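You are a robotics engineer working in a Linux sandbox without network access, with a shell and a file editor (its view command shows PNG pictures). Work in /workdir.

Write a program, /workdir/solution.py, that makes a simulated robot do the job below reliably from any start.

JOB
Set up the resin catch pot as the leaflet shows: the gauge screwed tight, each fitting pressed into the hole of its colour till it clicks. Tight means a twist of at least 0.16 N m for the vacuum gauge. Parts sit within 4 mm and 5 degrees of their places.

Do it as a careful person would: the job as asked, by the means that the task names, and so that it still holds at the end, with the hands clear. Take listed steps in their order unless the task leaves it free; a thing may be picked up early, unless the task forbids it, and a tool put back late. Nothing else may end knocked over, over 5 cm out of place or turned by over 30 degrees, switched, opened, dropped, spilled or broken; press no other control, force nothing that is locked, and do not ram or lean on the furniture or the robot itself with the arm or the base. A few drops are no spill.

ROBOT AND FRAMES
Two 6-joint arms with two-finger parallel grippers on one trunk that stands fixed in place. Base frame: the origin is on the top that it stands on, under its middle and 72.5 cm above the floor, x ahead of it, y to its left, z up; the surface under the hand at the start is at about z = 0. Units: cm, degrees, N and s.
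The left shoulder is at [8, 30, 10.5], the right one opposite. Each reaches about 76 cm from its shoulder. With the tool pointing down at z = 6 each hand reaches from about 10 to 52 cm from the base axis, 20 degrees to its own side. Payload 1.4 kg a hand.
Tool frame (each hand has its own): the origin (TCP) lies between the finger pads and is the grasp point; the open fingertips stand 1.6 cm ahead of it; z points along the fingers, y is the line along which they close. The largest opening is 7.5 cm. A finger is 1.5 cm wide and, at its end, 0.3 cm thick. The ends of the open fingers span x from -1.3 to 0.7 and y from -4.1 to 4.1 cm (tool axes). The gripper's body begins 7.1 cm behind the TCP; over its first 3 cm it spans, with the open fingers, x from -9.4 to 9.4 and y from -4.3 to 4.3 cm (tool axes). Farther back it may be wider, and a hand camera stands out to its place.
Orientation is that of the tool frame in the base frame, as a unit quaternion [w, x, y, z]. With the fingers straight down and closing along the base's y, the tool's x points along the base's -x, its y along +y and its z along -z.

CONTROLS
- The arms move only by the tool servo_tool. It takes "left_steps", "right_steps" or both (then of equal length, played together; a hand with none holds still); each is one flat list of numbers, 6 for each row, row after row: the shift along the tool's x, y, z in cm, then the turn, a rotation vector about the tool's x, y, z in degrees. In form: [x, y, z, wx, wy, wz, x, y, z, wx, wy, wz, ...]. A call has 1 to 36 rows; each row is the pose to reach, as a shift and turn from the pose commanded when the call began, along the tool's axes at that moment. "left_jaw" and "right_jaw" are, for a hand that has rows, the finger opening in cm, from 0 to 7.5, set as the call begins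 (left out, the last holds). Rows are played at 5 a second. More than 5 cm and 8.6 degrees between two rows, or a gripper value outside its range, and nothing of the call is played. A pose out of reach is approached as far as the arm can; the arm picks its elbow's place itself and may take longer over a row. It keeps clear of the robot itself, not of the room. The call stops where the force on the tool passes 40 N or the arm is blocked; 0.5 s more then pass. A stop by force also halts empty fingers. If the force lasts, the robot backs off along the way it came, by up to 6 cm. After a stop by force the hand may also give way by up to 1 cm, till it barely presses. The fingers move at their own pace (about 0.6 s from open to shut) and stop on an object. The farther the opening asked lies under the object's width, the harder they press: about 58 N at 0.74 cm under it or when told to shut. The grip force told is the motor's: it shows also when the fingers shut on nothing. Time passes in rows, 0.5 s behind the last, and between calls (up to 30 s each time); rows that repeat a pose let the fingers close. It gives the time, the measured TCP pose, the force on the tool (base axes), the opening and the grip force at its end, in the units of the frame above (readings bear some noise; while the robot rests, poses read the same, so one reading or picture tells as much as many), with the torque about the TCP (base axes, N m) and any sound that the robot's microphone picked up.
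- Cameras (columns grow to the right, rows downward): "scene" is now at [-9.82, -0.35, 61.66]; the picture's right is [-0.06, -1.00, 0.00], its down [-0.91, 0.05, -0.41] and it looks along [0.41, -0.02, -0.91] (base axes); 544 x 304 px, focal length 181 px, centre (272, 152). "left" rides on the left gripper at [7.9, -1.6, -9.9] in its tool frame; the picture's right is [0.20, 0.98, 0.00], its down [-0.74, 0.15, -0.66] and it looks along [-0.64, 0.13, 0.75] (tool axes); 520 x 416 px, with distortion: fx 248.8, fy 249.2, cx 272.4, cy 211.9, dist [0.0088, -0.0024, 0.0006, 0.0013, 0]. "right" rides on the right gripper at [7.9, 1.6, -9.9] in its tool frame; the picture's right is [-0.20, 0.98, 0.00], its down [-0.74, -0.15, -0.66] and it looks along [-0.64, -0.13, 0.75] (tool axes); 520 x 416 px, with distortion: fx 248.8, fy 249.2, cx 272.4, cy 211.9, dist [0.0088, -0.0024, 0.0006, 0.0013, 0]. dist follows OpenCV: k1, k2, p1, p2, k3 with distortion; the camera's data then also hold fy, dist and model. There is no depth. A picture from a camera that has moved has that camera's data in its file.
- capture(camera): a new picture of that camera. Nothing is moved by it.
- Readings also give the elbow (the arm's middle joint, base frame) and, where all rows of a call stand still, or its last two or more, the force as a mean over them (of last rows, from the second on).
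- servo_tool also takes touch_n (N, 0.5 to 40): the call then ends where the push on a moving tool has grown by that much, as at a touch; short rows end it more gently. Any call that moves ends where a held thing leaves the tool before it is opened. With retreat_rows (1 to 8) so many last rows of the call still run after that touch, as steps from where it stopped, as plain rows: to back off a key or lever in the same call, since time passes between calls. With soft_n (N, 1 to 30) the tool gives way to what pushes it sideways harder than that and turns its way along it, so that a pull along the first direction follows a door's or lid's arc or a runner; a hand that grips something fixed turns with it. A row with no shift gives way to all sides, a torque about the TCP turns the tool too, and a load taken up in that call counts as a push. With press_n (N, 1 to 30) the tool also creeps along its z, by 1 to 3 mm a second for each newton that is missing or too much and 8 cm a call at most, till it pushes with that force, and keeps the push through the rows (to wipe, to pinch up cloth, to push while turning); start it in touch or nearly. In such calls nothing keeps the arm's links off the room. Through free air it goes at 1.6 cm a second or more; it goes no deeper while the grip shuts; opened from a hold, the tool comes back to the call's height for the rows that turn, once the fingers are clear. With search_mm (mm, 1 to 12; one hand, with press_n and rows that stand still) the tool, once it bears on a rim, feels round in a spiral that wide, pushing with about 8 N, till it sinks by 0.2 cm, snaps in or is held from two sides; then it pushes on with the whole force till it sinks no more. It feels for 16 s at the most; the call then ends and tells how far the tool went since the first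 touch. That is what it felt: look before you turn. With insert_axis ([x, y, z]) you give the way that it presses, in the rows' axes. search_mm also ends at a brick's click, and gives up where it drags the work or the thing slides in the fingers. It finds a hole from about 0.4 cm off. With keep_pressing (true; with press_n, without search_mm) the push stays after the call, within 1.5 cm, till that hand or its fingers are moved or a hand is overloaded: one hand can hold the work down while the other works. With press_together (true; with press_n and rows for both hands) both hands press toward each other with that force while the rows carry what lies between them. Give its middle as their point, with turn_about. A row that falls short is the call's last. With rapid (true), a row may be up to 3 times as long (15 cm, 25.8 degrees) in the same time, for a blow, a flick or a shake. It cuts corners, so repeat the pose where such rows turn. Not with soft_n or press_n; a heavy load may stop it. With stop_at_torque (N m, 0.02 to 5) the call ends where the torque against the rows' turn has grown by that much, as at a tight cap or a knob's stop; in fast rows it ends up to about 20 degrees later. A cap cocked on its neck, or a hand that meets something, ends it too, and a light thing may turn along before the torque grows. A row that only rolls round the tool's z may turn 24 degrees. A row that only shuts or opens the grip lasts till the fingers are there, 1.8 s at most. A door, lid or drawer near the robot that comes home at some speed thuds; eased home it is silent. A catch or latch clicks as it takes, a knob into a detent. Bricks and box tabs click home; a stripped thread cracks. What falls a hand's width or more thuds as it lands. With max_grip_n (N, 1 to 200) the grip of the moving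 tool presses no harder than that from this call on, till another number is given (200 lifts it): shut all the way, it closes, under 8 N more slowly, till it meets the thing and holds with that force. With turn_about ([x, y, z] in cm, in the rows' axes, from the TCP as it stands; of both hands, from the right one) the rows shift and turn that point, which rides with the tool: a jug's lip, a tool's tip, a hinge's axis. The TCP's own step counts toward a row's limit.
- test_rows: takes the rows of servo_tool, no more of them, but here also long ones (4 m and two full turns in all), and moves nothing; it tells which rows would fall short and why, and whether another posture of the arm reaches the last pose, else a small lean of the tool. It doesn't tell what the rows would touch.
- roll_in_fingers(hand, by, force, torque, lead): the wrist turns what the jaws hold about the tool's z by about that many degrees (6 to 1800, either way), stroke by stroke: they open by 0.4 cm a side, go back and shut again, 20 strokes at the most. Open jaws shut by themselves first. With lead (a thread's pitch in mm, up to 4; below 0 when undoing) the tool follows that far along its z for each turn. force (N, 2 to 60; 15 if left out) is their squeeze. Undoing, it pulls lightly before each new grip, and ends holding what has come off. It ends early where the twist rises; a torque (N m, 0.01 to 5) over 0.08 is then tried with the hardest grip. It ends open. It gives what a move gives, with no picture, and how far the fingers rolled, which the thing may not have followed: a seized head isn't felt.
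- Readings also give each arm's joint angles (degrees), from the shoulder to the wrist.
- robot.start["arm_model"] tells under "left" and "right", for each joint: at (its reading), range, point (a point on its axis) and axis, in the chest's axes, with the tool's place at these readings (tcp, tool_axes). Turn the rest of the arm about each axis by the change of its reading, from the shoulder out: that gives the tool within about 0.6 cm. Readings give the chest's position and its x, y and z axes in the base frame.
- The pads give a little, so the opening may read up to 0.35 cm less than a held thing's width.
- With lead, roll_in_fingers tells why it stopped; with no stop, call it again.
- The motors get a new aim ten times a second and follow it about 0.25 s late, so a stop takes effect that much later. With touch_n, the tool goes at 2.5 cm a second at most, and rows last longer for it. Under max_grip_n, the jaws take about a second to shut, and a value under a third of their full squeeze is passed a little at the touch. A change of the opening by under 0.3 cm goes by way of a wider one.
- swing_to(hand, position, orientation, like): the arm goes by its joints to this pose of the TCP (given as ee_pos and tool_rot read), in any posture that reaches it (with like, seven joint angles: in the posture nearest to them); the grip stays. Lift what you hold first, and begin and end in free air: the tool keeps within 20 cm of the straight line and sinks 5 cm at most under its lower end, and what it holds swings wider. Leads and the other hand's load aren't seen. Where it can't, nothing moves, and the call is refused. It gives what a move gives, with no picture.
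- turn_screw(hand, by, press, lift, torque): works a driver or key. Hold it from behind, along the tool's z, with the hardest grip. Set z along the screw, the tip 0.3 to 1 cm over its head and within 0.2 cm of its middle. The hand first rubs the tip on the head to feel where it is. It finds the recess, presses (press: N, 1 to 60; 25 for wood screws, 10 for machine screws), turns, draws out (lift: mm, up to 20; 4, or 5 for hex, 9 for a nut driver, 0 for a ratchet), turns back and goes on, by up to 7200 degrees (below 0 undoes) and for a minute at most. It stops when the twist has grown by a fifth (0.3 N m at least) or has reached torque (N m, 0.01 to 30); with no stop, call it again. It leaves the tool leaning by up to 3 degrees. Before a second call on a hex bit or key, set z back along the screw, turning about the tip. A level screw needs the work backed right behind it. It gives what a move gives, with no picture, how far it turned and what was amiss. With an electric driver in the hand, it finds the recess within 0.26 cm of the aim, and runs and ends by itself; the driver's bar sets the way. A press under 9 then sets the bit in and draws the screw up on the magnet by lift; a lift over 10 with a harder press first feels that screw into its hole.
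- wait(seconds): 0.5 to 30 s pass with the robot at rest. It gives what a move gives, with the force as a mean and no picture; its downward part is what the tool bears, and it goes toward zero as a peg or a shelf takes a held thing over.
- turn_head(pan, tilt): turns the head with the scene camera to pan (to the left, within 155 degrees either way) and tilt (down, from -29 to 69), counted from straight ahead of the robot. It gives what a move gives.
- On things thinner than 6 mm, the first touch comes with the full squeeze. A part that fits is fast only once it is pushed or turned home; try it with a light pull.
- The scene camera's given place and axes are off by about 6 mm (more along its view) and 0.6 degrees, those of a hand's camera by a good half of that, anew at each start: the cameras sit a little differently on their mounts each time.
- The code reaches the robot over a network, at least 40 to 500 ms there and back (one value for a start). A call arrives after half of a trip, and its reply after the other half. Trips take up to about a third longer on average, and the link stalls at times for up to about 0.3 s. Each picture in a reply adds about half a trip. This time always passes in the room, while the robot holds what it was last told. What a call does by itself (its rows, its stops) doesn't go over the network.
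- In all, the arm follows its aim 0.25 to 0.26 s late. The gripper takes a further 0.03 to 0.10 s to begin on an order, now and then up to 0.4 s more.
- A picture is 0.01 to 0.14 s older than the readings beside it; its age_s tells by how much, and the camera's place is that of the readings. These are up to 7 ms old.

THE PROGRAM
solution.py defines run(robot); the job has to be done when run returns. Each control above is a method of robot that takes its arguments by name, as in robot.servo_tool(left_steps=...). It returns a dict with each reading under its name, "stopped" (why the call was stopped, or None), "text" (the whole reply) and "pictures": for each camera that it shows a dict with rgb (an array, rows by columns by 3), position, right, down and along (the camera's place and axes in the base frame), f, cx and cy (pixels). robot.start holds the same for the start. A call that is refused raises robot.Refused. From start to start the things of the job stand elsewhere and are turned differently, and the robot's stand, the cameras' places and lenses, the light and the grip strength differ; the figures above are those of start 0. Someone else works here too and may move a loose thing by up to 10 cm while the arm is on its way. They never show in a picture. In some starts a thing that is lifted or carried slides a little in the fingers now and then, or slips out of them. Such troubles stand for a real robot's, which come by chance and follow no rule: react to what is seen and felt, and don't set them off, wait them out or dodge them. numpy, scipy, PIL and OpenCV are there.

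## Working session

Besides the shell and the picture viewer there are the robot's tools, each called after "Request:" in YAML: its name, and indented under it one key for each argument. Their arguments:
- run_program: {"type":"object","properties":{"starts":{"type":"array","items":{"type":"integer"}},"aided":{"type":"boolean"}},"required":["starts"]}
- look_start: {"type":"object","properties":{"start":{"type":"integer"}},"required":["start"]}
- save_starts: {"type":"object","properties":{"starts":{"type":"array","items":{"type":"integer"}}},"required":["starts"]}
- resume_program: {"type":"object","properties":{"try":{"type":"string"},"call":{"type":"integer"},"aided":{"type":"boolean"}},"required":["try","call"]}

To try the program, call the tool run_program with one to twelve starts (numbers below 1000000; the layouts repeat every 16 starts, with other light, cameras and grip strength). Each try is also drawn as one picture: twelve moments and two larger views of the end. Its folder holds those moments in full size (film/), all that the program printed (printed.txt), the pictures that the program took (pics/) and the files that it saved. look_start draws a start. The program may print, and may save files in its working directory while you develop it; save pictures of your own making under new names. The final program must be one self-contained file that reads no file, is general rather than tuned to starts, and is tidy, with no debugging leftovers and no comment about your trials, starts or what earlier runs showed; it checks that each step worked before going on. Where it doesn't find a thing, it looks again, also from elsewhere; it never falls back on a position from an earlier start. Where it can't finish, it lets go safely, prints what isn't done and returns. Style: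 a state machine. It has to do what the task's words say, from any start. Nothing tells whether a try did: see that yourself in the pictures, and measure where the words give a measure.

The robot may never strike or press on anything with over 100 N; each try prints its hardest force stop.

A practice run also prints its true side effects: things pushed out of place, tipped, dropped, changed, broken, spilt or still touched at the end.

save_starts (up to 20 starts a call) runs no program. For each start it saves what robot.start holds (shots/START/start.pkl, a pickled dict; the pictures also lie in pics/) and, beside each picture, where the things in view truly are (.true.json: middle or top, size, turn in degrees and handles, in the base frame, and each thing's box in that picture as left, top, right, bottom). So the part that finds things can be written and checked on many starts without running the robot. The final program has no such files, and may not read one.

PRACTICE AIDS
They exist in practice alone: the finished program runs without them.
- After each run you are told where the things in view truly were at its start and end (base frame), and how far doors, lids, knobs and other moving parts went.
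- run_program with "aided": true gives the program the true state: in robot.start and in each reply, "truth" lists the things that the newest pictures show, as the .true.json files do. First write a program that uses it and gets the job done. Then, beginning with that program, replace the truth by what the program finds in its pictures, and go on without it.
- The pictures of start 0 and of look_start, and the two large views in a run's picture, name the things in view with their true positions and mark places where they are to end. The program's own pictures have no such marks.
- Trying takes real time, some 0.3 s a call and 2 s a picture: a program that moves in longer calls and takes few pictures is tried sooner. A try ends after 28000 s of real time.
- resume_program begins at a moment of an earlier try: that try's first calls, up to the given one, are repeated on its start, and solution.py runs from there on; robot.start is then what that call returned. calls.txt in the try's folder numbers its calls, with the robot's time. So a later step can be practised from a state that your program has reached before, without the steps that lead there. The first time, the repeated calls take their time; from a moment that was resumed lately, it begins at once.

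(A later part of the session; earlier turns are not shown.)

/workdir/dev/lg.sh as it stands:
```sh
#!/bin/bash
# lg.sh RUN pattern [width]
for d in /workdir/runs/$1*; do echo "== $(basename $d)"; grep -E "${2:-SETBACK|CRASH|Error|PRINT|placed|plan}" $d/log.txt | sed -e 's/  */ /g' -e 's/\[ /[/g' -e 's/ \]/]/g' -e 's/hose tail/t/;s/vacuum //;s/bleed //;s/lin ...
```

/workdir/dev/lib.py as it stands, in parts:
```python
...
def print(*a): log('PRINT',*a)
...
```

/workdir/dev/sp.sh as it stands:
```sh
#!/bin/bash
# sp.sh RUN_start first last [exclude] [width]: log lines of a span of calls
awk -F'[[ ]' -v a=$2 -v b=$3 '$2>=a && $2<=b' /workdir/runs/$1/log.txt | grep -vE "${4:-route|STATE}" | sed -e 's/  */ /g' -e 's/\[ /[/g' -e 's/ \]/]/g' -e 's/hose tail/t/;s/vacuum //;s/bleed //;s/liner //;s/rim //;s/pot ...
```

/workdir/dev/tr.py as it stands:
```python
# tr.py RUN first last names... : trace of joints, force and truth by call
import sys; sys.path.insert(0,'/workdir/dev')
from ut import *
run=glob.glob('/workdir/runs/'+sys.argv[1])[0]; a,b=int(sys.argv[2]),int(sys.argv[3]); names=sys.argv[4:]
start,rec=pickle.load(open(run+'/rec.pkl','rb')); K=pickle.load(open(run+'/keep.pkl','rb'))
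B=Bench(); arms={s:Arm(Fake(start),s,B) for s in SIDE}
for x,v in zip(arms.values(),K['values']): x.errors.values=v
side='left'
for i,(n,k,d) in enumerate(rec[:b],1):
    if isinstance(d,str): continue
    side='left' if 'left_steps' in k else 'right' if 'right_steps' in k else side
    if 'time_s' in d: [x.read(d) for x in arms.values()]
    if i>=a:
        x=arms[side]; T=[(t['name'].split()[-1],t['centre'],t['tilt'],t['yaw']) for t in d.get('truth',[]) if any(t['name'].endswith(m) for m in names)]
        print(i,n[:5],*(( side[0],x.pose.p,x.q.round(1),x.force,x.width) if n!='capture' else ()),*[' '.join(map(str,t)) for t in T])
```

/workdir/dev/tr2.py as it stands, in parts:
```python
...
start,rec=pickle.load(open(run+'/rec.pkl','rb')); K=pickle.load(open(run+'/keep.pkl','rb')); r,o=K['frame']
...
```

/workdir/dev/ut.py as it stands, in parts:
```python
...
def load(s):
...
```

Request:
run_program:
  starts: [122,128,129,130,131,132,133,134,135,137,138,141]
  aided: true

```text
start 122: the program ran to its end; ended at 1180 s after 511 calls; force stops 0; side effects: none; picture: runs/026_start122/film.png
truly, at the start (base frame, cm): catch pot middle [30.7, 13.2, 4.3], turned -125.0 degrees; liner cup middle [47.0, 19.5, 3.3], turned -14.0 degrees; rim seal middle [28.0, -6.8, 0.7], turned -90.0 degrees; pot lid middle [46.3, -8.0, 1.7], turned -90.0 degrees; vacuum gauge middle [61.3, -22.6, 2.4], turned 84.0 degrees; hose tail middle [25.8, -30.3, 2.3], turned -42.0 degrees; hose tail middle [13.9, -7.6, 2.3], turned -142.0 degrees; bleed valve middle [25.2, -20.2, 1.8], turned 23.0 degrees; fittings block middle [41.7, -27.4, 0.9], turned -68.0 degrees; balsa core block middle [36.8, -49.5, 1.0], turned -93.0 degrees; cover nut middle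 [27.8, 55.0, 1.2], turned -90.0 degrees; leaflet middle [64.5, 8.0, 13.3], turned -90.0 degrees; balsa core block middle [36.8, -59.0, 1.0], turned -87.0 degrees; light cover middle [41.8, 61.0, 1.0], turned -90.0 degrees; plywood hard point middle [14.8, -49.5, 1.0], turned -94.0 degrees; cover nut middle [29.8, 61.0, 1.2], turned -90.0 degrees
truly, at the end (base frame, cm): catch pot middle [30.7, 13.2, 4.3], turned -125.0 degrees; liner cup middle [30.7, 13.1, 4.2], turned -32.0 degrees; rim seal middle [30.8, 13.1, 8.3], turned -65.0 degrees; pot lid middle [30.8, 13.0, 10.0], turned -126.0 degrees; vacuum gauge middle [30.8, 13.0, 13.0], turned -50.0 degrees; hose tail middle [32.9, 17.3, 11.2], turned 105.0 degrees; hose tail middle [27.3, 9.6, 11.2], turned -146.0 degrees; bleed valve middle [34.7, 10.1, 10.7], turned 64.0 degrees; cover nut middle [27.8, 55.0, 1.2], turned -90.0 degrees; foam core block middle [25.8, -49.5, 1.0], turned -85.0 degrees; foam core block middle [25.8, -59.0, 1.0], turned -95.0 degrees; cover nut middle [29.8, 61.0, 1.2], turned -90.0 degrees; plywood hard point middle [14.8, -59.0, 1.0], turned -86.0 degrees; balsa core block middle [36.8, -49.5, 1.0], turned -93.0 degrees; balsa core block middle [36.8, -59.0, 1.0], turned -87.0 degrees; light cover middle [41.8, 61.0, 1.0], turned -90.0 degrees

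start 128: the program did not end by itself; ended at 173 s after 69 calls; force stops 0; side effects: cp liner is still touched; picture: runs/026_start128/film.png
truly, at the start (base frame, cm): catch pot middle [25.8, 16.4, 4.3], turned -88.0 degrees; liner cup middle [40.8, 11.1, 3.3], turned -144.0 degrees; rim seal middle [19.7, -2.7, 0.7], turned 24.0 degrees; pot lid middle [40.5, -2.1, 1.7], turned -88.0 degrees; vacuum gauge middle [34.7, -28.4, 2.4], turned -71.0 degrees; hose tail middle [47.7, -17.2, 2.3], turned -96.0 degrees; hose tail middle [13.3, -20.9, 2.3], turned -79.0 degrees; bleed valve middle [55.1, -21.6, 1.8], turned 9.0 degrees; fittings block middle [31.8, -17.5, 0.9], turned -90.0 degrees; balsa core block middle [31.8, -44.5, 1.0], turned -93.0 degrees; leaflet middle [59.5, 13.0, 13.3], turned -90.0 degrees; balsa core block middle [31.8, -54.0, 1.0], turned -87.0 degrees; foam core block middle [20.8, -54.0, 1.0], turned -95.0 degrees; plywood hard point middle [9.8, -44.5, 1.0], turned -94.0 degrees; plywood hard point middle [9.8, -54.0, 1.0], turned -86.0 degrees
truly, at the end (base frame, cm): catch pot middle [25.8, 16.4, 4.3], turned -88.0 degrees; liner cup middle [26.2, 16.2, 6.2], turned -127.0 degrees; rim seal middle [19.7, -2.7, 0.7], turned 24.0 degrees; pot lid middle [40.5, -2.1, 1.7], turned -88.0 degrees; vacuum gauge middle [34.7, -28.4, 2.4], turned -71.0 degrees; hose tail middle [47.7, -17.2, 2.3], turned -96.0 degrees; hose tail middle [13.3, -20.9, 2.3], turned -79.0 degrees; bleed valve middle [55.1, -21.6, 1.8], turned 9.0 degrees; foam core block middle [20.8, -54.0, 1.0], turned -95.0 degrees; foam core block middle [20.8, -44.5, 1.0], turned -85.0 degrees; balsa core block middle [31.8, -54.0, 1.0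], turned -87.0 degrees; balsa core block middle [31.8, -44.5, 1.0], turned -93.0 degrees; leaflet middle [59.5, 13.0, 13.3], turned -90.0 degrees; fittings block middle [31.8, -17.5, 0.9], turned -90.0 degrees; leaflet middle [51.7, -79.0, 13.3], turned -90.0 degrees; cover nut middle [22.8, 60.0, 1.2], turned -90.0 degrees

start 129: the program ran to its end; ended at 957 s after 476 calls; force stops 0; side effects: none; picture: runs/026_start129/film.png
truly, at the start (base frame, cm): catch pot middle [39.8, 15.9, 4.3], turned -175.0 degrees; liner cup middle [15.7, 12.5, 3.3], turned -42.0 degrees; rim seal middle [16.1, -7.1, 0.7], turned 133.0 degrees; pot lid middle [45.4, -1.5, 1.7], turned -90.0 degrees; vacuum gauge middle [51.2, -30.9, 2.4], turned -155.0 degrees; hose tail middle [50.4, -14.6, 2.3], turned 155.0 degrees; hose tail middle [55.7, -22.4, 2.3], turned -44.0 degrees; bleed valve middle [17.5, -24.5, 1.8], turned -166.0 degrees; fittings block middle [36.8, -22.5, 0.9], turned -90.0 degrees; balsa core block middle [36.8, -49.5, 1.0], turned -93.0 degrees; foam core block middle [25.8, -49.5, 1.0], turned -85.0 degrees; leaflet middle [64.5, 8.0, 13.3], turned -90.0 degrees; balsa core block middle [36.8, -59.0, 1.0], turned -87.0 degrees; light cover middle [41.8, 61.0, 1.0], turned -90.0 degrees; plywood hard point middle [14.8, -49.5, 1.0], turned -94.0 degrees; foam core block middle [25.8, -59.0, 1.0], turned -95.0 degrees
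truly, at the end (base frame, cm): catch pot middle [39.8, 15.8, 4.3], turned -175.0 degrees; liner cup middle [39.8, 15.8, 4.2], turned -112.0 degrees; rim seal middle [39.9, 15.8, 8.3], turned -175.0 degrees; pot lid middle [40.0, 15.8, 10.0], turned -176.0 degrees; vacuum gauge middle [40.0, 15.8, 13.0], turned -77.0 degrees; hose tail middle [44.7, 17.0, 11.2], turned -175.0 degrees; hose tail middle [35.2, 16.3, 11.2], turned 63.0 degrees; bleed valve middle [40.4, 11.0, 10.7], turned -101.0 degrees; foam core block middle [25.8, -49.5, 1.0], turned -85.0 degrees; cover nut middle [27.8, 55.0, 1.2], turned -90.0 degrees; plywood hard point middle [14.8, -49.5, 1.0], turned -94.0 degrees; foam core block middle [25.8, -59.0, 1.0], turned -95.0 degrees; balsa core block middle [36.8, -49.5, 1.0], turned -93.0 degrees; plywood hard point middle [14.8, -59.0, 1.0], turned -86.0 degrees; balsa core block middle [36.8, -59.0, 1.0], turned -87.0 degrees; light cover middle [41.8, 61.0, 1.0], turned -90.0 degrees

start 130: the program ran to its end; ended at 1126 s after 544 calls; force stops 0; side effects: none; picture: runs/026_start130/film.png
truly, at the start (base frame, cm): catch pot middle [18.5, 12.8, 4.3], turned -28.0 degrees; liner cup middle [35.6, 20.0, 3.3], turned 106.0 degrees; rim seal middle [17.5, -10.5, 0.7], turned 155.0 degrees; pot lid middle [46.3, -18.0, 1.7], turned -90.0 degrees; vacuum gauge middle [24.0, -26.2, 2.4], turned 74.0 degrees; hose tail middle [30.6, -41.5, 1.0], turned 178.0 degrees; hose tail middle [51.6, -34.0, 2.3], turned -172.0 degrees; bleed valve middle [46.1, -3.8, 1.8], turned -178.0 degrees; fittings block middle [35.9, -33.8, 0.9], turned -91.0 degrees; cover nut middle [27.8, 45.0, 1.2], turned -90.0 degrees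; light cover middle [41.8, 51.0, 1.0], turned -90.0 degrees; cover nut middle [27.8, 57.0, 1.2], turned -90.0 degrees; balsa core block middle [36.8, -59.5, 1.0], turned -93.0 degrees; foam core block middle [25.8, -59.5, 1.0], turned -85.0 degrees; leaflet middle [64.5, -2.0, 13.3], turned -90.0 degrees; plywood hard point middle [14.8, -59.5, 1.0], turned -94.0 degrees
truly, at the end (base frame, cm): catch pot middle [18.5, 12.8, 4.3], turned -28.0 degrees; liner cup middle [18.4, 12.8, 4.2], turned 99.0 degrees; rim seal middle [18.6, 12.8, 8.3], turned 110.0 degrees; pot lid middle [18.5, 12.8, 10.0], turned -28.0 degrees; vacuum gauge middle [18.5, 12.8, 13.0], turned 119.0 degrees; hose tail middle [14.0, 14.3, 11.2], turned 134.0 degrees; hose tail middle [22.3, 9.8, 11.2], turned -22.0 degrees; bleed valve middle [20.8, 17.0, 10.7], turned 107.0 degrees; cover nut middle [27.8, 45.0, 1.2], turned -90.0 degrees; cover nut middle [29.8, 51.0, 1.2], turned -90.0 degrees; cover nut middle [27.8, 57.0, 1.2], turned -90.0 degrees; foam core block middle [25.8, -59.5, 1.0], turned -85.0 degrees; plywood hard point middle [14.8, -59.5, 1.0], turned -94.0 degrees; balsa core block middle [36.8, -59.5, 1.0], turned -93.0 degrees; fittings block middle [35.9, -33.8, 0.9], turned -91.0 degrees; light cover middle [41.8, 51.0, 1.0], turned -90.0 degrees

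start 131: the program ran to its end; ended at 784 s after 377 calls; force stops 0; side effects: none; picture: runs/026_start131/film.png
truly, at the start (base frame, cm): catch pot middle [37.6, 19.3, 4.3], turned -1.0 degrees; liner cup middle [13.0, 15.6, 3.3], turned 43.0 degrees; rim seal middle [29.2, -5.2, 0.7], turned -93.0 degrees; pot lid middle [46.3, -3.0, 1.7], turned -90.0 degrees; vacuum gauge middle [62.2, -20.3, 2.4], turned 71.0 degrees; hose tail middle [49.7, 12.6, 2.3], turned -38.0 degrees; hose tail middle [9.9, 5.0, 2.3], turned -3.0 degrees; bleed valve middle [36.9, -31.5, 1.8], turned -3.0 degrees; fittings block middle [36.8, -17.5, 0.9], turned -90.0 degrees; balsa core block middle [36.8, -44.5, 1.0], turned -93.0 degrees; foam core block middle [25.8, -44.5, 1.0], turned -85.0 degrees; balsa core block middle [36.8, -54.0, 1.0], turned -87.0 degrees; leaflet middle [65.3, 11.7, 13.3], turned -90.0 degrees; foam core block middle [25.8, -54.0, 1.0], turned -95.0 degrees; plywood hard point middle [14.8, -44.5, 1.0], turned -94.0 degrees; plywood hard point middle [14.8, -54.0, 1.0], turned -86.0 degrees
truly, at the end (base frame, cm): catch pot middle [37.6, 19.3, 4.3], turned -1.0 degrees; liner cup middle [37.5, 19.3, 4.2], turned 55.0 degrees; rim seal middle [37.7, 19.2, 8.3], turned -52.0 degrees; pot lid middle [37.8, 19.1, 10.0], turned -4.0 degrees; vacuum gauge middle [37.8, 19.1, 13.0], turned 156.0 degrees; hose tail middle [33.1, 18.6, 11.2], turned -40.0 degrees; hose tail middle [42.5, 18.0, 11.2], turned 38.0 degrees; bleed valve middle [38.2, 23.9, 10.7], turned 22.0 degrees; foam core block middle [25.8, -44.5, 1.0], turned -85.0 degrees; foam core block middle [25.8, -54.0, 1.0], turned -95.0 degrees; cover nut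 middle [27.8, 60.0, 1.2], turned -90.0 degrees; plywood hard point middle [14.8, -44.5, 1.0], turned -94.0 degrees; plywood hard point middle [14.8, -54.0, 1.0], turned -86.0 degrees; balsa core block middle [36.8, -44.5, 1.0], turned -93.0 degrees; balsa core block middle [36.8, -54.0, 1.0], turned -87.0 degrees; light cover middle [41.8, 66.0, 1.0], turned -90.0 degrees

start 132: the program ran to its end; ended at 818 s after 409 calls; force stops 0; side effects: none; picture: runs/026_start132/film.png
truly, at the start (base frame, cm): catch pot middle [37.3, 15.1, 4.3], turned -173.0 degrees; liner cup middle [22.2, 6.0, 3.3], turned -111.0 degrees; rim seal middle [24.1, -8.4, 0.7], turned -15.0 degrees; pot lid middle [44.5, -7.6, 1.7], turned -86.0 degrees; vacuum gauge middle [49.1, -23.4, 2.4], turned -72.0 degrees; hose tail middle [30.4, -33.1, 2.3], turned 75.0 degrees; hose tail middle [14.1, -23.0, 2.3], turned 5.0 degrees; bleed valve middle [18.4, -28.6, 1.8], turned 41.0 degrees; fittings block middle [36.3, -22.9, 0.9], turned -92.0 degrees; balsa core block middle [36.8, -49.5, 1.0], turned -93.0 degrees; foam core block middle [25.8, -49.5, 1.0], turned -85.0 degrees; leaflet middle [64.4, 11.5, 13.3], turned -91.0 degrees; balsa core block middle [36.8, -59.0, 1.0], turned -87.0 degrees; light cover middle [41.8, 61.0, 1.0], turned -90.0 degrees; plywood hard point middle [14.8, -49.5, 1.0], turned -94.0 degrees; foam core block middle [25.8, -59.0, 1.0], turned -95.0 degrees
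truly, at the end (base frame, cm): catch pot middle [37.3, 15.1, 4.3], turned -173.0 degrees; liner cup middle [37.4, 15.0, 4.2], turned -76.0 degrees; rim seal middle [37.4, 15.0, 8.3], turned 37.0 degrees; pot lid middle [37.5, 15.0, 10.0], turned -174.0 degrees; vacuum gauge middle [37.5, 15.0, 13.0], turned 8.0 degrees; hose tail middle [42.1, 16.3, 11.2], turned -160.0 degrees; hose tail middle [32.7, 15.4, 11.2], turned 129.0 degrees; bleed valve middle [38.0, 10.2, 10.7], turned 108.0 degrees; foam core block middle [25.8, -49.5, 1.0], turned -85.0 degrees; cover nut middle [27.8, 55.0, 1.2], turned -90.0 degrees; foam core block middle [25.8, -59.0, 1.0], turned -95.0 degrees; cover nut middle [29.8, 61.0, 1.2], turned -90.0 degrees; balsa core block middle [36.8, -49.5, 1.0], turned -93.0 degrees; plywood hard point middle [14.8, -59.0, 1.0], turned -86.0 degrees; balsa core block middle [36.8, -59.0, 1.0], turned -87.0 degrees; light cover middle [41.8, 61.0, 1.0], turned -90.0 degrees

start 133: the program ran to its end; ended at 808 s after 395 calls; force stops 0; side effects: none; picture: runs/026_start133/film.png
truly, at the start (base frame, cm): catch pot middle [41.8, 7.5, 4.3], turned 87.0 degrees; liner cup middle [27.2, 3.6, 3.3], turned -79.0 degrees; rim seal middle [20.6, -10.0, 0.7], turned 88.0 degrees; pot lid middle [44.4, -12.2, 1.7], turned -95.0 degrees; vacuum gauge middle [58.1, -29.3, 2.4], turned 155.0 degrees; hose tail middle [50.8, -26.3, 2.3], turned 59.0 degrees; hose tail middle [25.9, 12.1, 2.3], turned -116.0 degrees; bleed valve middle [29.9, -34.2, 1.8], turned -113.0 degrees; fittings block middle [36.8, -27.5, 0.9], turned -90.0 degrees; balsa core block middle [36.8, -54.5, 1.0], turned -93.0 degrees; light cover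 middle [41.8, 56.0, 1.0], turned -90.0 degrees; foam core block middle [25.8, -54.5, 1.0], turned -85.0 degrees; leaflet middle [64.6, 7.1, 13.3], turned -90.0 degrees; cover nut middle [27.8, 62.0, 1.2], turned -90.0 degrees; balsa core block middle [36.8, -64.0, 1.0], turned -87.0 degrees; plywood hard point middle [14.8, -54.5, 1.0], turned -94.0 degrees
truly, at the end (base frame, cm): catch pot middle [41.8, 7.5, 4.3], turned 87.0 degrees; liner cup middle [41.9, 7.4, 4.2], turned -52.0 degrees; rim seal middle [41.9, 7.5, 8.3], turned 131.0 degrees; pot lid middle [41.8, 7.7, 10.0], turned 88.0 degrees; vacuum gauge middle [41.8, 7.7, 13.0], turned -178.0 degrees; hose tail middle [42.5, 2.9, 11.2], turned 118.0 degrees; hose tail middle [42.8, 12.4, 11.2], turned -103.0 degrees; bleed valve middle [37.0, 7.8, 10.7], turned -146.0 degrees; foam core block middle [25.8, -54.5, 1.0], turned -85.0 degrees; cover nut middle [27.8, 50.0, 1.2], turned -90.0 degrees; cover nut middle [29.8, 56.0, 1.2], turned -90.0 degrees; balsa core block middle [36.8, -54.5, 1.0], turned -93.0 degrees; foam core block middle [25.8, -64.0, 1.0], turned -95.0 degrees; plywood hard point middle [14.8, -64.0, 1.0], turned -86.0 degrees; balsa core block middle [36.8, -64.0, 1.0], turned -87.0 degrees; light cover middle [41.8, 56.0, 1.0], turned -90.0 degrees

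start 134: the program ran to its end; ended at 743 s after 380 calls; force stops 0; side effects: none; picture: runs/026_start134/film.png
truly, at the start (base frame, cm): catch pot middle [32.8, 17.0, 4.3], turned -90.0 degrees; liner cup middle [28.0, 31.6, 3.3], turned -40.0 degrees; rim seal middle [15.7, 1.7, 0.7], turned -95.0 degrees; pot lid middle [41.2, -0.1, 1.7], turned -91.0 degrees; vacuum gauge middle [48.4, -23.2, 2.4], turned -65.0 degrees; hose tail middle [22.7, -10.4, 2.3], turned -35.0 degrees; hose tail middle [28.4, -8.3, 2.3], turned 33.0 degrees; bleed valve middle [47.0, -14.8, 1.8], turned -97.0 degrees; fittings block middle [31.8, -17.5, 0.9], turned -90.0 degrees; balsa core block middle [31.8, -44.5, 1.0], turned -93.0 degrees; leaflet middle [59.6, 14.5, 13.3], turned -90.0 degrees; foam core block middle [20.8, -54.0, 1.0], turned -95.0 degrees; plywood hard point middle [9.8, -44.5, 1.0], turned -94.0 degrees; cover nut middle [22.8, 60.0, 1.2], turned -90.0 degrees; light cover middle [36.8, 66.0, 1.0], turned -90.0 degrees; plywood hard point middle [9.8, -54.0, 1.0], turned -86.0 degrees
truly, at the end (base frame, cm): catch pot middle [32.8, 17.0, 4.3], turned -90.0 degrees; liner cup middle [32.7, 17.0, 4.2], turned -100.0 degrees; rim seal middle [32.8, 17.1, 8.3], turned -52.0 degrees; pot lid middle [32.6, 17.1, 10.0], turned -90.0 degrees; vacuum gauge middle [32.6, 17.1, 13.0], turned 24.0 degrees; hose tail middle [31.8, 21.8, 11.2], turned -52.0 degrees; hose tail middle [31.7, 12.4, 11.2], turned 31.0 degrees; bleed valve middle [37.4, 17.1, 10.7], turned 38.0 degrees; foam core block middle [20.8, -54.0, 1.0], turned -95.0 degrees; foam core block middle [20.8, -44.5, 1.0], turned -85.0 degrees; balsa core block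 middle [31.8, -54.0, 1.0], turned -87.0 degrees; balsa core block middle [31.8, -44.5, 1.0], turned -93.0 degrees; plywood hard point middle [9.8, -54.0, 1.0], turned -86.0 degrees; plywood hard point middle [9.8, -44.5, 1.0], turned -94.0 degrees; light cover middle [36.8, 66.0, 1.0], turned -90.0 degrees; fittings block middle [31.8, -17.5, 0.9], turned -90.0 degrees

start 135: the program did not end by itself; ended at 122 s after 52 calls; force stops 0; side effects: none; picture: runs/026_start135/film.png
truly, at the start (base frame, cm): catch pot middle [37.5, 15.8, 4.3], turned -110.0 degrees; liner cup middle [33.1, 34.0, 3.3], turned 36.0 degrees; rim seal middle [20.5, -3.7, 0.7], turned -82.0 degrees; pot lid middle [41.3, -3.0, 1.7], turned -90.0 degrees; vacuum gauge middle [25.9, -28.1, 2.4], turned 79.0 degrees; hose tail middle [18.4, 9.4, 2.3], turned -50.0 degrees; hose tail middle [46.7, -16.6, 2.3], turned -52.0 degrees; bleed valve middle [7.9, -12.2, 1.8], turned -91.0 degrees; fittings block middle [31.8, -17.5, 0.9], turned -90.0 degrees; balsa core block middle [31.8, -44.5, 1.0], turned -93.0 degrees; leaflet middle [59.5, 13.0, 13.3], turned -90.0 degrees; foam core block middle [20.8, -54.0, 1.0], turned -95.0 degrees; plywood hard point middle [9.8, -44.5, 1.0], turned -94.0 degrees; cover nut middle [22.8, 60.0, 1.2], turned -90.0 degrees; light cover middle [36.8, 66.0, 1.0], turned -90.0 degrees; plywood hard point middle [9.8, -54.0, 1.0], turned -86.0 degrees
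truly, at the end (base frame, cm): catch pot middle [37.5, 15.8, 4.3], turned -110.0 degrees; liner cup middle [33.1, 34.0, 3.3], turned 36.0 degrees; rim seal middle [20.5, -3.7, 0.7], turned -82.0 degrees; pot lid middle [41.3, -3.0, 1.7], turned -90.0 degrees; vacuum gauge middle [25.9, -28.1, 2.4], turned 79.0 degrees; hose tail middle [18.4, 9.4, 2.3], turned -50.0 degrees; hose tail middle [46.7, -16.6, 2.3], turned -52.0 degrees; bleed valve middle [7.9, -12.2, 1.8], turned -91.0 degrees; foam core block middle [20.8, -54.0, 1.0], turned -95.0 degrees; foam core block middle [20.8, -44.5, 1.0], turned -85.0 degrees; balsa core block middle [31.8, -54.0, 1.0], turned -87.0 degrees; balsa core block middle [31.8, -44.5, 1.0], turned -93.0 degrees; light cover middle [36.8, 66.0, 1.0], turned -90.0 degrees; fittings block middle [31.8, -17.5, 0.9], turned -90.0 degrees; leaflet middle [51.7, -79.0, 13.3], turned -90.0 degrees

start 137: the program ran to its end; ended at 1591 s after 536 calls; force stops 0; side effects: none; picture: runs/026_start137/film.png
truly, at the start (base frame, cm): catch pot middle [32.8, 17.3, 4.3], turned -127.0 degrees; liner cup middle [24.1, 34.8, 3.3], turned -157.0 degrees; rim seal middle [22.3, -3.5, 0.7], turned -95.0 degrees; pot lid middle [41.3, -3.0, 1.7], turned -90.0 degrees; vacuum gauge middle [50.8, -13.7, 1.7], turned -31.0 degrees; hose tail middle [9.5, -11.4, 2.3], turned -19.0 degrees; hose tail middle [38.3, -29.4, 2.3], turned -135.0 degrees; bleed valve middle [16.4, 11.2, 1.8], turned 124.0 degrees; fittings block middle [34.6, -18.5, 0.9], turned -93.0 degrees; balsa core block middle [31.8, -44.5, 1.0], turned -93.0 degrees; leaflet middle [59.8, 15.0, 13.3], turned -91.0 degrees; foam core block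 middle [20.8, -54.0, 1.0], turned -95.0 degrees; plywood hard point middle [9.8, -44.5, 1.0], turned -94.0 degrees; cover nut middle [22.8, 60.0, 1.2], turned -90.0 degrees; light cover middle [36.8, 66.0, 1.0], turned -90.0 degrees; plywood hard point middle [9.8, -54.0, 1.0], turned -86.0 degrees
truly, at the end (base frame, cm): catch pot middle [32.8, 17.2, 4.3], turned -127.0 degrees; liner cup middle [32.8, 17.3, 4.2], turned 132.0 degrees; rim seal middle [32.9, 17.2, 8.7], turned -41.0 degrees; pot lid middle [43.0, -30.0, 1.7], turned -178.0 degrees; vacuum gauge middle [43.0, -30.0, 4.7], turned -127.0 degrees; hose tail middle [9.5, -11.4, 2.3], turned -19.0 degrees; hose tail middle [38.2, -29.4, 2.9], turned -134.0 degrees; bleed valve middle [43.2, -34.8, 2.4], turned -173.0 degrees; foam core block middle [20.8, -54.0, 1.0], turned -95.0 degrees; foam core block middle [20.8, -44.5, 1.0], turned -85.0 degrees; balsa core block middle [31.8, -54.0, 1.0], turned -87.0 degrees; balsa core block middle [31.8, -44.5, 1.0], turned -93.0 degrees; light cover middle [36.8, 66.0, 1.0], turned -90.0 degrees; fittings block middle [34.6, -18.5, 0.9], turned -94.0 degrees; leaflet middle [51.7, -79.0, 13.3], turned -90.0 degrees

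start 138: the program ran to its end; ended at 1478 s after 591 calls; force stops 1, the hardest at 40 N; side effects: none; picture: runs/026_start138/film.png
truly, at the start (base frame, cm): catch pot middle [30.7, 13.2, 4.3], turned -125.0 degrees; liner cup middle [47.0, 19.5, 3.3], turned -14.0 degrees; rim seal middle [28.0, -6.8, 0.7], turned -90.0 degrees; pot lid middle [46.3, -8.0, 1.7], turned -90.0 degrees; vacuum gauge middle [61.3, -22.6, 2.4], turned 84.0 degrees; hose tail middle [25.8, -30.3, 2.3], turned -42.0 degrees; hose tail middle [13.9, -7.6, 2.3], turned -142.0 degrees; bleed valve middle [25.2, -20.2, 1.8], turned 23.0 degrees; fittings block middle [41.7, -27.4, 0.9], turned -68.0 degrees; balsa core block middle [36.8, -49.5, 1.0], turned -93.0 degrees; cover nut middle [27.8, 55.0, 1.2], turned -90.0 degrees; leaflet middle [64.5, 8.0, 13.3], turned -90.0 degrees; balsa core block middle [36.8, -59.0, 1.0], turned -87.0 degrees; light cover middle [41.8, 61.0, 1.0], turned -90.0 degrees; plywood hard point middle [14.8, -49.5, 1.0], turned -94.0 degrees; cover nut middle [29.8, 61.0, 1.2], turned -90.0 degrees
truly, at the end (base frame, cm): catch pot middle [30.7, 13.2, 4.3], turned -125.0 degrees; liner cup middle [30.7, 13.3, 4.2], turned -33.0 degrees; rim seal middle [30.7, 13.1, 8.3], turned -64.0 degrees; pot lid middle [30.6, 13.0, 10.0], turned -125.0 degrees; vacuum gauge middle [30.6, 13.0, 13.0], turned 67.0 degrees; hose tail middle [32.7, 17.4, 11.2], turned 93.0 degrees; hose tail middle [27.2, 9.6, 11.2], turned -130.0 degrees; bleed valve middle [34.5, 10.2, 10.7], turned 66.0 degrees; cover nut middle [27.8, 55.0, 1.2], turned -90.0 degrees; foam core block middle [25.8, -49.5, 1.0], turned -85.0 degrees; foam core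 block middle [25.8, -59.0, 1.0], turned -95.0 degrees; plywood hard point middle [14.8, -59.0, 1.0], turned -86.0 degrees; balsa core block middle [36.8, -49.5, 1.0], turned -93.0 degrees; balsa core block middle [36.8, -59.0, 1.0], turned -87.0 degrees; light cover middle [41.8, 61.0, 1.0], turned -90.0 degrees; fittings block middle [41.7, -27.4, 0.9], turned -68.0 degrees

start 141: the program ran to its end; ended at 959 s after 470 calls; force stops 0; side effects: none; picture: runs/026_start141/film.png
truly, at the start (base frame, cm): catch pot middle [36.8, 22.6, 4.3], turned 18.0 degrees; liner cup middle [18.2, 14.1, 3.3], turned -119.0 degrees; rim seal middle [18.6, -8.5, 0.7], turned -104.0 degrees; pot lid middle [38.6, -1.4, 1.7], turned -87.0 degrees; vacuum gauge middle [56.1, -13.5, 1.6], turned 26.0 degrees; hose tail middle [43.2, -31.2, 2.3], turned 140.0 degrees; hose tail middle [32.0, -22.1, 2.3], turned -159.0 degrees; bleed valve middle [37.6, -26.2, 1.8], turned -136.0 degrees; fittings block middle [42.7, -14.7, 0.9], turned -88.0 degrees; balsa core block middle [31.8, -44.5, 1.0], turned -93.0 degrees; leaflet middle [58.7, 12.9, 13.3], turned -91.0 degrees; foam core block middle [20.8, -54.0, 1.0], turned -95.0 degrees; plywood hard point middle [9.8, -44.5, 1.0], turned -94.0 degrees; cover nut middle [22.8, 60.0, 1.2], turned -90.0 degrees; light cover middle [36.8, 66.0, 1.0], turned -90.0 degrees; plywood hard point middle [9.8, -54.0, 1.0], turned -86.0 degrees
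truly, at the end (base frame, cm): catch pot middle [36.8, 22.6, 4.3], turned 18.0 degrees; liner cup middle [36.8, 22.5, 4.2], turned -133.0 degrees; rim seal middle [36.8, 22.6, 8.3], turned -44.0 degrees; pot lid middle [36.7, 22.7, 10.0], turned 16.0 degrees; vacuum gauge middle [36.7, 22.7, 13.0], turned -27.0 degrees; hose tail middle [32.4, 20.6, 11.2], turned -71.0 degrees; hose tail middle [41.5, 23.2, 11.2], turned -8.0 degrees; bleed valve middle [35.3, 27.3, 10.7], turned -90.0 degrees; foam core block middle [20.8, -44.5, 1.0], turned -85.0 degrees; cover nut middle [22.8, 60.0, 1.2], turned -90.0 degrees; balsa core block middle [31.8, -54.0, 1.0], turned -87.0 degrees; balsa core block middle [31.8, -44.5, 1.0], turned -93.0 degrees; cover nut middle [24.8, 66.0, 1.2], turned -90.0 degrees; cover nut middle [22.8, 72.0, 1.2], turned -90.0 degrees; light cover middle [36.8, 66.0, 1.0], turned -90.0 degrees; leaflet middle [51.7, -79.0, 13.3], turned -90.0 degrees
```

```bash
cd /workdir; for s in 128 135; do echo == $s; ls runs/026_start$s; cat runs/026_start$s/printed.txt | tail; tail -5 runs/026_start$s/log.txt | cut -c1-200; tail -3 runs/026_start$s/calls.txt; done; free -m; dmesg 2>/dev/null | tail -5; cat /sys/fs/cgroup/memory.max /sys/fs/cgroup/memory.events 2>/dev/null; df -h /workdir | tail -1
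```

```text
== 128
calls.txt
film
film.png
log.txt
pics
printed.txt
solution.py
[64 162s] route left 0.3 4 [2.96 4.1 ]
[66 166s] in hand liner cup [-0.01 -0.01 -0.01] [0.1  0.08 0.02] [0.98] 4.7 | true-mine [ 0.13 -0.02 -0.17] tilt 0/1
[66 166s] sight catch pot [ 0.02  0.05 -0.05] [-0.01  0.03 -0.  ] [0.83] | true-mine [-0.   -0.04  0.04] tilt 0/0
[68 169s] in hand liner cup [ 0. -0. -0.] [ 0.04 -0.01  0.04] [0.99] 4.7 | true-mine [ 0.09 -0.01 -0.17] tilt 0/0
[68 169s] sight catch pot [ 0.04 -0.09 -0.04] [-0.09  0.01 -0.  ] [0.8  0.83] | true-mine [-0.04  0.04  0.08] tilt 0/0
67 168.8 s servo_tool
68 168.8 s capture
69 173.1 s servo_tool
== 135
calls.txt
film
film.png
log.txt
pics
printed.txt
solution.py
[52 121s] found rim seal 0.86 [20.65 -3.82 -0.01] | true-mine [-0.15  0.12  0.04] tilt 0/0
[52 121s] identify liner cup [33.37 33.88  3.38] [ 0. -0.  1.] [0.96 0.91 0.74] [0.49 0.53 0.84]
[52 121s] found liner cup 0.87 [33.37 33.88  0.05] | true-mine [-0.27  0.12 -0.08] tilt 0/0
[52 121s] identify vacuum gauge [ 25.89 -28.15   2.4 ] [-0. -0.  1.] [1.12 0.78 0.98] [0.97]
[52 121s] found vacuum gauge 0.97 [ 25.89 -28.15  -0.  ] | true-mine [0.01 0.05 0.  ] tilt 0/0
50 116.1 s capture
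51 121.3 s servo_tool
52 121.5 s capture
               total        used        free      shared  buff/cache   available
Mem:            3984         364        3544          13         308        3620
Swap:              0           0           0
/dev/vda        252G   11G   71G  14% /
```

```bash
cd /workdir && dev/lg.sh 026 'SETBACK|CRASH|PRINT|skew|label|heard: [^s]' 200 | head -120
```

```text
== 026_start122
[52 133s] label -124.0 1.81 16 true -125.0
[77 215s] SETBACK the cup does not sit in its place
[114 290s] SETBACK the cup does not sit in its place
[385 916s] skew 2.28 0.32 1085.0 | TRUE [0.01 -0.2 -0.01] tilt 0 yaw -3 sup -123
[401 947s] skew 0.74 0.33 1090.0 | TRUE [0.11 -0.2 -0.01] tilt 0 yaw -1 sup -123
== 026_start128
[52 113s] label -88.0 0.97 14 true -88.0
== 026_start129
[52 114s] label -176.0 0.83 15 true -175.0
[53 114s] SETBACK there is no way to take the cup
[333 696s] skew 1.68 0.35 1087.5 | TRUE [0.2 0.09 -0.01] tilt 0 yaw -1 sup -176
== 026_start130
[52 121s] label -29.0 1.67 11 true -28.0
[143 308s] SETBACK the seal does not go into its place
[405 834s] skew 0.57 0.31 1087.5 | TRUE [0. 0. -0.01] tilt 0 yaw -1 sup -28
[516 1072s] SETBACK the fingers have missed the red t
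== 026_start131
[52 120s] label -3.0 1.67 13 true -1.0
[272 587s] skew 0.96 0.32 1087.0 | TRUE [0.2 -0.2 -0.01] tilt 0 yaw -2 sup -1
== 026_start132
[52 116s] label -174.0 1.4 15 true -173.0
[271 568s] skew 1.48 0.34 1089.5 | TRUE [0.2 -0.1 -0.01] tilt 0 yaw -2 sup -173
== 026_start133
[52 115s] label 88.0 0.42 14 true 87.0
[101 228s] STATE read_label lid
[103 233s] label 90.0 0.0 13 true 85.79
[105 240s] label 87.0 0.29 14 true 85.79
[107 245s] label 87.0 0.29 15 true 85.79
[110 258s] label 87.0 0.29 16 true 85.79
[112 264s] label 87.0 0.89 17 true 85.79
[312 655s] skew 0.15 0.3 1089.0 | TRUE [0. 0.2 -0.01] tilt 0 yaw 1 sup 85
== 026_start134
[52 113s] label -91.0 1.39 13 true -90.0
[288 575s] skew 0.1 0.34 1087.5 | TRUE [-0.3 0.1 -0.01] tilt 0 yaw 0 sup -90
== 026_start135
[52 121s] label -110.0 1.5 15 true -110.0
== 026_start137
[52 138s] label -128.0 1.72 14 true -127.0
[55 174s] SETBACK the cup is not where it was
[292 750s] skew 0.33 0.33 1089.5 | TRUE [0.1 -0. -0.01] tilt 0 yaw -1 sup -127
[342 861s] SETBACK the lid is not where it was
[535 1582s] PRINT The pot cannot be found.
[536 1591s] PRINT Not done: the blue t.
[536 1591s] PRINT Not done: the red t.
== 026_start138
[52 142s] label -124.0 1.76 15 true -125.0
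[78 232s] SETBACK the cup does not sit in its place
[104 290s] SETBACK the cup does not sit in its place
[164 437s] SETBACK the left arm was stopped: stopped in row 4 (left hand): the force on the tool passed its limit at 40 N (the readings are from after the stop); the commanded pose is now the measured
[234 624s] SETBACK the gauge is not where it was
[406 1072s] skew 2.13 0.31 1089.5 | TRUE [0.1 0. -0.01] tilt 0 yaw -3 sup -123
[421 1104s] skew -0.32 0.3 1094.5 | TRUE [0.01 -0.2 -0.01] tilt 0 yaw 0 sup -123
[558 1407s] SETBACK the red t does not click
[571 1434s] REPLY servo_tool None ['heard: pop', 'stops so far: 1, the hardest at 40 N']
== 026_start141
[52 116s] label 16.0 1.56 12 true 18.0
[314 659s] skew 0.81 0.35 1101.5 | TRUE [-0.1 0. -0.01] tilt 0 yaw -2 sup 16
[374 772s] SETBACK the fingers have missed the blue t
```

```bash
cd /workdir && dev/sp.sh 026_start137 292 380 'settle|route' | cut -c1-200 | head -90
```

```text
292 sight lid [-.1 -.09 .] [.01 .04 -.76] [.85] | true-mine [.1 .08 .02] tilt 0/0
292 sight gauge [.01 -.01 .07] [.1 -.11 .] [1.07] | true-mine [.09 .09 -.08] tilt 0/0
292 skew .33 .33 1089.5 | TRUE [.1 -. -.01] tilt 0 yaw -1 sup -127
293 STATE choose gauge
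294 moved? {'atch pot': .78, 'ed valve': .79, 'ose tail': .99}
294 STATE pick valve
294 plan valve left lean 10.0 bite .0 cost 4.58 home
296 sight valve [-.04 .06 -.02] [.03 -.02 -.] [.92] | true-mine [.02 -.08 .1] tilt 0/0
299 sight valve [.03 -.04 -.04] [.04 -.07 -.] [.91 .91] | true-mine [-.01 -.04 .13] tilt 0/0
301 grip 2.09 50.6
303 in hand valve [-.06 .05 -.11] [-.02 .43 .01] [.91] 2.09 | true-mine [-.06 .19 .13] tilt 0/0
303 STATE place valve
305 in hand valve [-.03 -.01 .03] [-.07 .53 .01] [.91] 2.09 | true-mine [-.16 .09 .13] tilt 1/1
305 sight lid [.08 -.01 -.03] [-.01 .02 .28] [.91] | true-mine [.02 .1 .05] tilt 0/0
307 in hand valve [.01 -.01 -.02] [.02 -.18 -.] [.94] 2.09 | true-mine [-.1 .06 .2] tilt 1/0
307 sight lid [-.04 .04 -.03] [-.01 .1 .03] [.86 .9] | true-mine [.06 .05 .08] tilt 0/0
311 in hand valve [. . .] [. . .] [nan] 2.09 | true-mine [-.11 .04 .18] tilt 1/1
311 sight lid [-.03 -. -.02] [-.02 .12 -.14] [.79 .9] | true-mine [.09 .05 .1] tilt 0/0
311 down valve [.1 -.03 .42] [.5 -.3 5.9] | TRUE [-.08 -.04 .5] tilt 1 yaw 5 sup -128
311 STATE press valve
312 press 8 [-.01 .01 -.15] [-2.4 1.7 7.4] | TRUE [-.08 -.04 .4] tilt 1 yaw 5 sup -128
313 press 11 [-. -.01 -.23] [-1.6 1.1 10.2] | TRUE [.02 -.04 .3] tilt 1 yaw 5 sup -128
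314 REPLY servo_tool None ['heard: snap']
314 press 14 [.03 .03 -.62] [-.1 -.5 14.2] | TRUE [.02 -.04 .] tilt 1 yaw 5 sup -128
318 sight lid [.07 -. -.01] [. -.01 -.24] [.91] | true-mine [.02 .06 .11] tilt 0/0
318 STATE choose valve
319 moved? {'atch pot': .74, 'ose tail': .99}
319 STATE pick blue t
319 plan blue t right lean 32.5 bite .3 cost 5.53 home
322 sight blue t [-.03 -. -.01] [-.01 .02 .] [.95] | true-mine [.08 . .07] tilt 0/0
325 sight blue t [.05 .01 .01] [-.04 .03 -.] [.91 .93] | true-mine [.03 -. .07] tilt 0/0
327 grip .94 50.1
329 in hand blue t [-.03 .06 .09] [-.14 .53 .08] [.96] .94 | true-mine [.08 .07 -.05] tilt 1/0
329 STATE place blue t
331 in hand blue t [-.04 -.02 -.01] [.03 .62 -.02] [.8] .94 | true-mine [.2 .04 .03] tilt 1/0
331 sight lid [-.21 .03 -.] [.04 -.07 .22] [.83] | true-mine [.23 .02 .12] tilt 0/0
333 in hand blue t [.02 -.01 .06] [-.05 .03 .04] [.9] .94 | true-mine [.13 .17 -.14] tilt 2/1
333 sight lid [.13 -.03 .09] [.03 -.24 -.16] [.84 .77] | true-mine [.1 .06 .02] tilt 0/0
342 in hand blue t [-.01 . -.13] [-.02 .02 .01] [.91] .94 | true-mine [.16 .16 .15] tilt 0/1
342 sight lid [-.02 -.11 -.04] [-.02 -.08 -.3] [.21 .68] | true-mine [.12 .16 .06] tilt 0/0
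342 sight lid [.04 -.19 -.15] [-.01 .02 -6.39] [.24] | true-mine [.06 .25 .17] tilt 0/0
342 sight lid [.19 .07 -.04] [.03 -.01 -18.08] [.22] | true-mine [-.09 -.01 .06] tilt 0/0
342 sight lid [.27 .02 -.01] [-.01 .05 13.85] [.17] | true-mine [-.17 .04 .03] tilt 0/0
342 sight lid [.41 .25 .04] [-.1 -.04 -45.91] [.22] | true-mine [-.31 -.2 -.02] tilt 0/0
342 SETBACK the lid is not where it was
342 STATE recover blue t
347 in hand blue t [.01 -. .09] [-.03 -.13 .02] [.43] .94 | true-mine [.01 .02 -.1] tilt 1/2
356 STATE choose blue t
357 moved? {'atch pot': .79, 'ose tail': nan}
357 STATE search blue t
363 identify lid [30.1 12.71 10.11] [-. . 1.] [.15 .15 .21] [.16]
363 identify lid [28.86 20.9 9.96] [-. . 1.] [.16 .17 .2] [.16]
363 identify lid [28.69 13.48 10.01] [-. . 1.] [.15 .14 .23] [.16]
368 identify lid [37.69 -26.05 10.14] [. -. 1.] [.16 .15 .33] [.19]
368 identify lid [31.86 -25.03 9.73] [. . 1.] [.19 .08 .23] [.14]
368 identify lid [36.8 -35.97 9.87] [. -. 1.] [.16 .16 .19] [.16]
372 identify lid [35.99 -31.23 9.92] [. . 1.] [.17 .14 .16] [.16]
372 identify lid [32.6 -35.87 10.08] [. . 1.] [.16 .14 .15] [.16]
372 identify lid [36.84 -35.97 9.84] [-. -. 1.] [.15 .12 .16] [.15]
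377 identify lid [57.66 25.16 9.92] [-. . 1.] [.28 .19 .23] [.23]
377 identify lid [58.29 24.38 10.02] [-. . 1.] [.22 .17 .21] [.2]
377 identify lid [57.54 35.16 9.84] [-. -. 1.] [.15 .14 .14] [.16]
379 identify lid [13.8 -31.19 9.86] [-. -. 1.] [.3 .36 .14] [.3]
379 identify lid [14.47 -32.33 9.87] [. . 1.] [.28 .16 .19] [.2]
379 identify lid [14.91 -34.97 9.89] [-. . 1.] [.31 .19 .15] [.21]
```

```bash
cd /workdir && cat dev/tr2.py dev/pv.py; python3 - <<'E'
import pickle,numpy as np
st,R=pickle.load(open('/workdir/runs/026_start137/rec.pkl','rb'))
for i in range(333,358):
    n,k,d=R[i-1]
    if isinstance(d,str): continue
    T={t['name'][-4:]+str(j%2 if 'tail' in t['name'] else ''):(t['centre'],t['tilt']) for j,t in enumerate(d.get('truth',[])) if t['name'] in('pot lid','hose tail','rim seal') and t['centre'][0]>12}
    print(i,n[:4],d.get('right_ee_pos'),d.get('right_width'),d.get('right_wrist_force'),T)
E
```

```text
# tr2.py RUN first last name : as tr.py, but only the thing nearest to the hand
import sys; sys.path.insert(0,'/workdir/dev')
from ut import *
run=glob.glob('/workdir/runs/'+sys.argv[1])[0]; a,b=int(sys.argv[2]),int(sys.argv[3]); names=sys.argv[4:]
start,rec=pickle.load(open(run+'/rec.pkl','rb')); K=pickle.load(open(run+'/keep.pkl','rb')); r,o=K['frame']
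B=Bench(); arms={s:Arm(Fake(start),s,B) for s in SIDE}
for x,v in zip(arms.values(),K['values']): x.errors.values=v
side='left'
def C(t): z=r*(t['centre'][0]+1j*t['centre'][1])+o; return np.array([z.real,z.imag,t['centre'][2]])
for i,(n,k,d) in enumerate(rec[:b],1):
    if isinstance(d,str): continue
    side='left' if 'left_steps' in k else 'right' if 'right_steps' in k else side
    if 'time_s' in d: [x.read(d) for x in arms.values()]
    if i>=a and n!='capture':
        x=arms[side]; s=''
        for m in names:
            T=[t for t in d.get('truth',[]) if t['name'].endswith(m)]
            if T: t=min(T,key=lambda t:norm(C(t)-x.pose.p)); s+=f" {m} {C(t)} {t['tilt']}"
        print(' '.join(f"{i} {side[0]} {x.pose.p} {x.q.round(1)} {x.force} {x.width}{s} {'SNAP' if 'snap' in d['text'] else ''}".split()).replace('[ ','[').replace(' ]',']'))
# pv.py cols scale RUN:i,j RUN:k ... raw pictures
from ut import *
ims=[];L=[]
for a in sys.argv[3:]:
    r,idx=a.split(':'); rec=pickle.load(open('/workdir/runs/'+r+'/rec.pkl','rb'))[1]
    for i in map(int,idx.split(',')):
        (c,p),=rec[i-1][2]['pictures'].items(); im=np.array(p['rgb'])[...,::-1]
        ims.append(cv2.resize(im if c=='scene' else im[::-1,::-1].copy(),(520,416))); L.append(f'{r[4:]}:{i}')
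out(ims,int(sys.argv[1]),float(sys.argv[2]),L)
333 capt None None None {'seal': ([32.8, 17.3, 8.3], 0), ' lid': ([32.9, 17.2, 10.0], 0), 'tail0': ([29.4, 14.3, 13.2], 2)}
334 serv [29.55, 13.05, 15.08] 0.94 [2.5, 5.8, 2.3] {'seal': ([32.8, 17.3, 8.3], 0), ' lid': ([32.9, 17.2, 10.0], 0), 'tail0': ([29.3, 14.2, 12.9], 2)}
335 serv [29.53, 13.18, 15.14] 0.94 [3.0, 6.2, 2.5] {'seal': ([32.8, 17.3, 8.3], 0), ' lid': ([32.9, 17.2, 10.0], 0), 'tail0': ([29.4, 14.3, 13.0], 3)}
336 serv [29.52, 13.12, 15.02] 0.94 [-0.1, -0.9, 0.9] {'seal': ([32.8, 17.3, 8.3], 0), ' lid': ([32.9, 17.2, 10.0], 0), 'tail0': ([29.4, 14.3, 13.0], 3)}
337 serv [29.47, 13.08, 14.91] 0.94 [-0.6, -2.8, -1.1] {'seal': ([32.8, 17.3, 8.3], 0), ' lid': ([32.9, 17.2, 10.0], 0), 'tail0': ([29.3, 14.2, 12.9], 3)}
338 serv [29.44, 13.08, 14.96] 0.94 [-0.3, 0.6, -0.3] {'seal': ([32.8, 17.3, 8.3], 0), ' lid': ([32.9, 17.2, 10.0], 0), 'tail0': ([29.3, 14.2, 12.9], 3)}
339 serv [29.45, 13.08, 14.89] 0.94 [0.4, 0.4, 1.4] {'seal': ([32.8, 17.3, 8.3], 0), ' lid': ([32.9, 17.2, 10.0], 0), 'tail0': ([29.3, 14.2, 12.9], 3)}
340 serv [29.43, 13.16, 14.21] 0.94 [-1.7, -2.0, 2.6] {'seal': ([32.8, 17.3, 8.3], 0), ' lid': ([32.9, 17.2, 10.0], 0), 'tail0': ([29.3, 14.2, 12.2], 2)}
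341 serv [29.5, 13.05, 14.09] 0.94 [-1.3, -2.5, 5.1] {'seal': ([32.8, 17.3, 8.3], 0), ' lid': ([32.9, 17.2, 10.0], 0), 'tail0': ([29.3, 14.1, 12.1], 2)}
342 capt None None None {'seal': ([32.8, 17.3, 8.3], 0), ' lid': ([32.9, 17.2, 10.0], 0), 'tail0': ([29.3, 14.0, 11.2], 0)}
343 serv [29.49, 12.98, 13.27] 0.94 [-1.6, -2.1, -2.5] {'seal': ([32.8, 17.3, 8.3], 0), ' lid': ([32.9, 17.2, 10.0], 0), 'tail0': ([29.3, 14.0, 11.2], 0)}
344 serv [29.81, 13.11, 16.5] 0.94 [-1.7, -4.4, -9.4] {'seal': ([32.9, 17.4, 9.8], 13), ' lid': ([32.9, 17.5, 13.0], 1), 'tail0': ([29.4, 14.3, 14.3], 1)}
345 serv [36.27, -29.18, 5.28] 0.94 [3.3, 1.2, -2.9] {'seal': ([32.9, 17.2, 8.7], 4), ' lid': ([41.2, -29.5, 2.1], 4), 'tail0': ([36.5, -29.0, 3.6], 3)}
346 serv [37.1, -29.27, 4.54] 0.94 [-0.8, 0.9, 0.7] {'seal': ([32.9, 17.2, 8.7], 4), ' lid': ([42.2, -29.6, 1.7], 1), 'tail0': ([37.4, -29.1, 3.0], 1)}
347 capt None None None {'seal': ([32.9, 17.2, 8.7], 4), ' lid': ([42.2, -29.6, 1.7], 1), 'tail0': ([37.4, -29.1, 3.0], 1)}
348 serv [37.39, -29.32, 4.34] 0.94 [-0.2, 2.2, 8.1] {'seal': ([32.9, 17.2, 8.7], 4), ' lid': ([42.5, -29.6, 1.7], 0), 'tail0': ([37.7, -29.1, 2.9], 0)}
349 serv [37.41, -29.36, 4.34] 0.94 [-6.0, 2.5, 7.2] {'seal': ([32.9, 17.2, 8.7], 4), ' lid': ([42.5, -29.7, 1.7], 0), 'tail0': ([37.7, -29.1, 2.9], 0)}
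350 serv [37.42, -29.37, 4.35] 0.94 [-6.7, 1.4, 7.0] {'seal': ([32.9, 17.2, 8.7], 4), ' lid': ([42.5, -29.7, 1.7], 0), 'tail0': ([37.8, -29.1, 2.9], 0)}
351 serv [37.83, -29.62, 4.33] 0.94 [-5.3, 3.1, 6.3] {'seal': ([32.9, 17.2, 8.7], 4), ' lid': ([43.0, -30.0, 1.7], 0), 'tail0': ([38.2, -29.4, 2.9], 0)}
352 serv [37.83, -29.48, 4.3] 0.94 [-5.5, 0.8, 7.1] {'seal': ([32.9, 17.2, 8.7], 4), ' lid': ([43.0, -30.0, 1.7], 0), 'tail0': ([38.2, -29.4, 2.9], 0)}
353 serv [37.83, -29.52, 4.31] 0.94 [-3.9, 0.2, 3.4] {'seal': ([32.9, 17.2, 8.7], 4), ' lid': ([43.0, -30.0, 1.7], 0), 'tail0': ([38.2, -29.4, 2.9], 0)}
354 serv [37.84, -29.46, 4.34] 0.94 [-1.9, -0.1, -1.7] {'seal': ([32.9, 17.2, 8.7], 4), ' lid': ([43.0, -30.0, 1.7], 0), 'tail0': ([38.2, -29.4, 2.9], 0)}
355 serv [37.85, -29.46, 4.34] 2.12 [-0.6, 0.9, 0.2] {'seal': ([32.9, 17.2, 8.7], 4), ' lid': ([43.0, -30.0, 1.7], 0), 'tail0': ([38.2, -29.4, 2.9], 0)}
356 serv [37.93, -29.44, 9.3] 2.12 [0.3, -0.6, -3.1] {'seal': ([32.9, 17.2, 8.7], 4), ' lid': ([43.0, -30.0, 1.7], 0), 'tail0': ([38.2, -29.4, 2.9], 0)}
357 capt None None None {'seal': ([32.9, 17.2, 8.7], 4), ' lid': ([43.0, -30.0, 1.7], 0), 'tail0': ([38.2, -29.4, 2.9], 0)}
```

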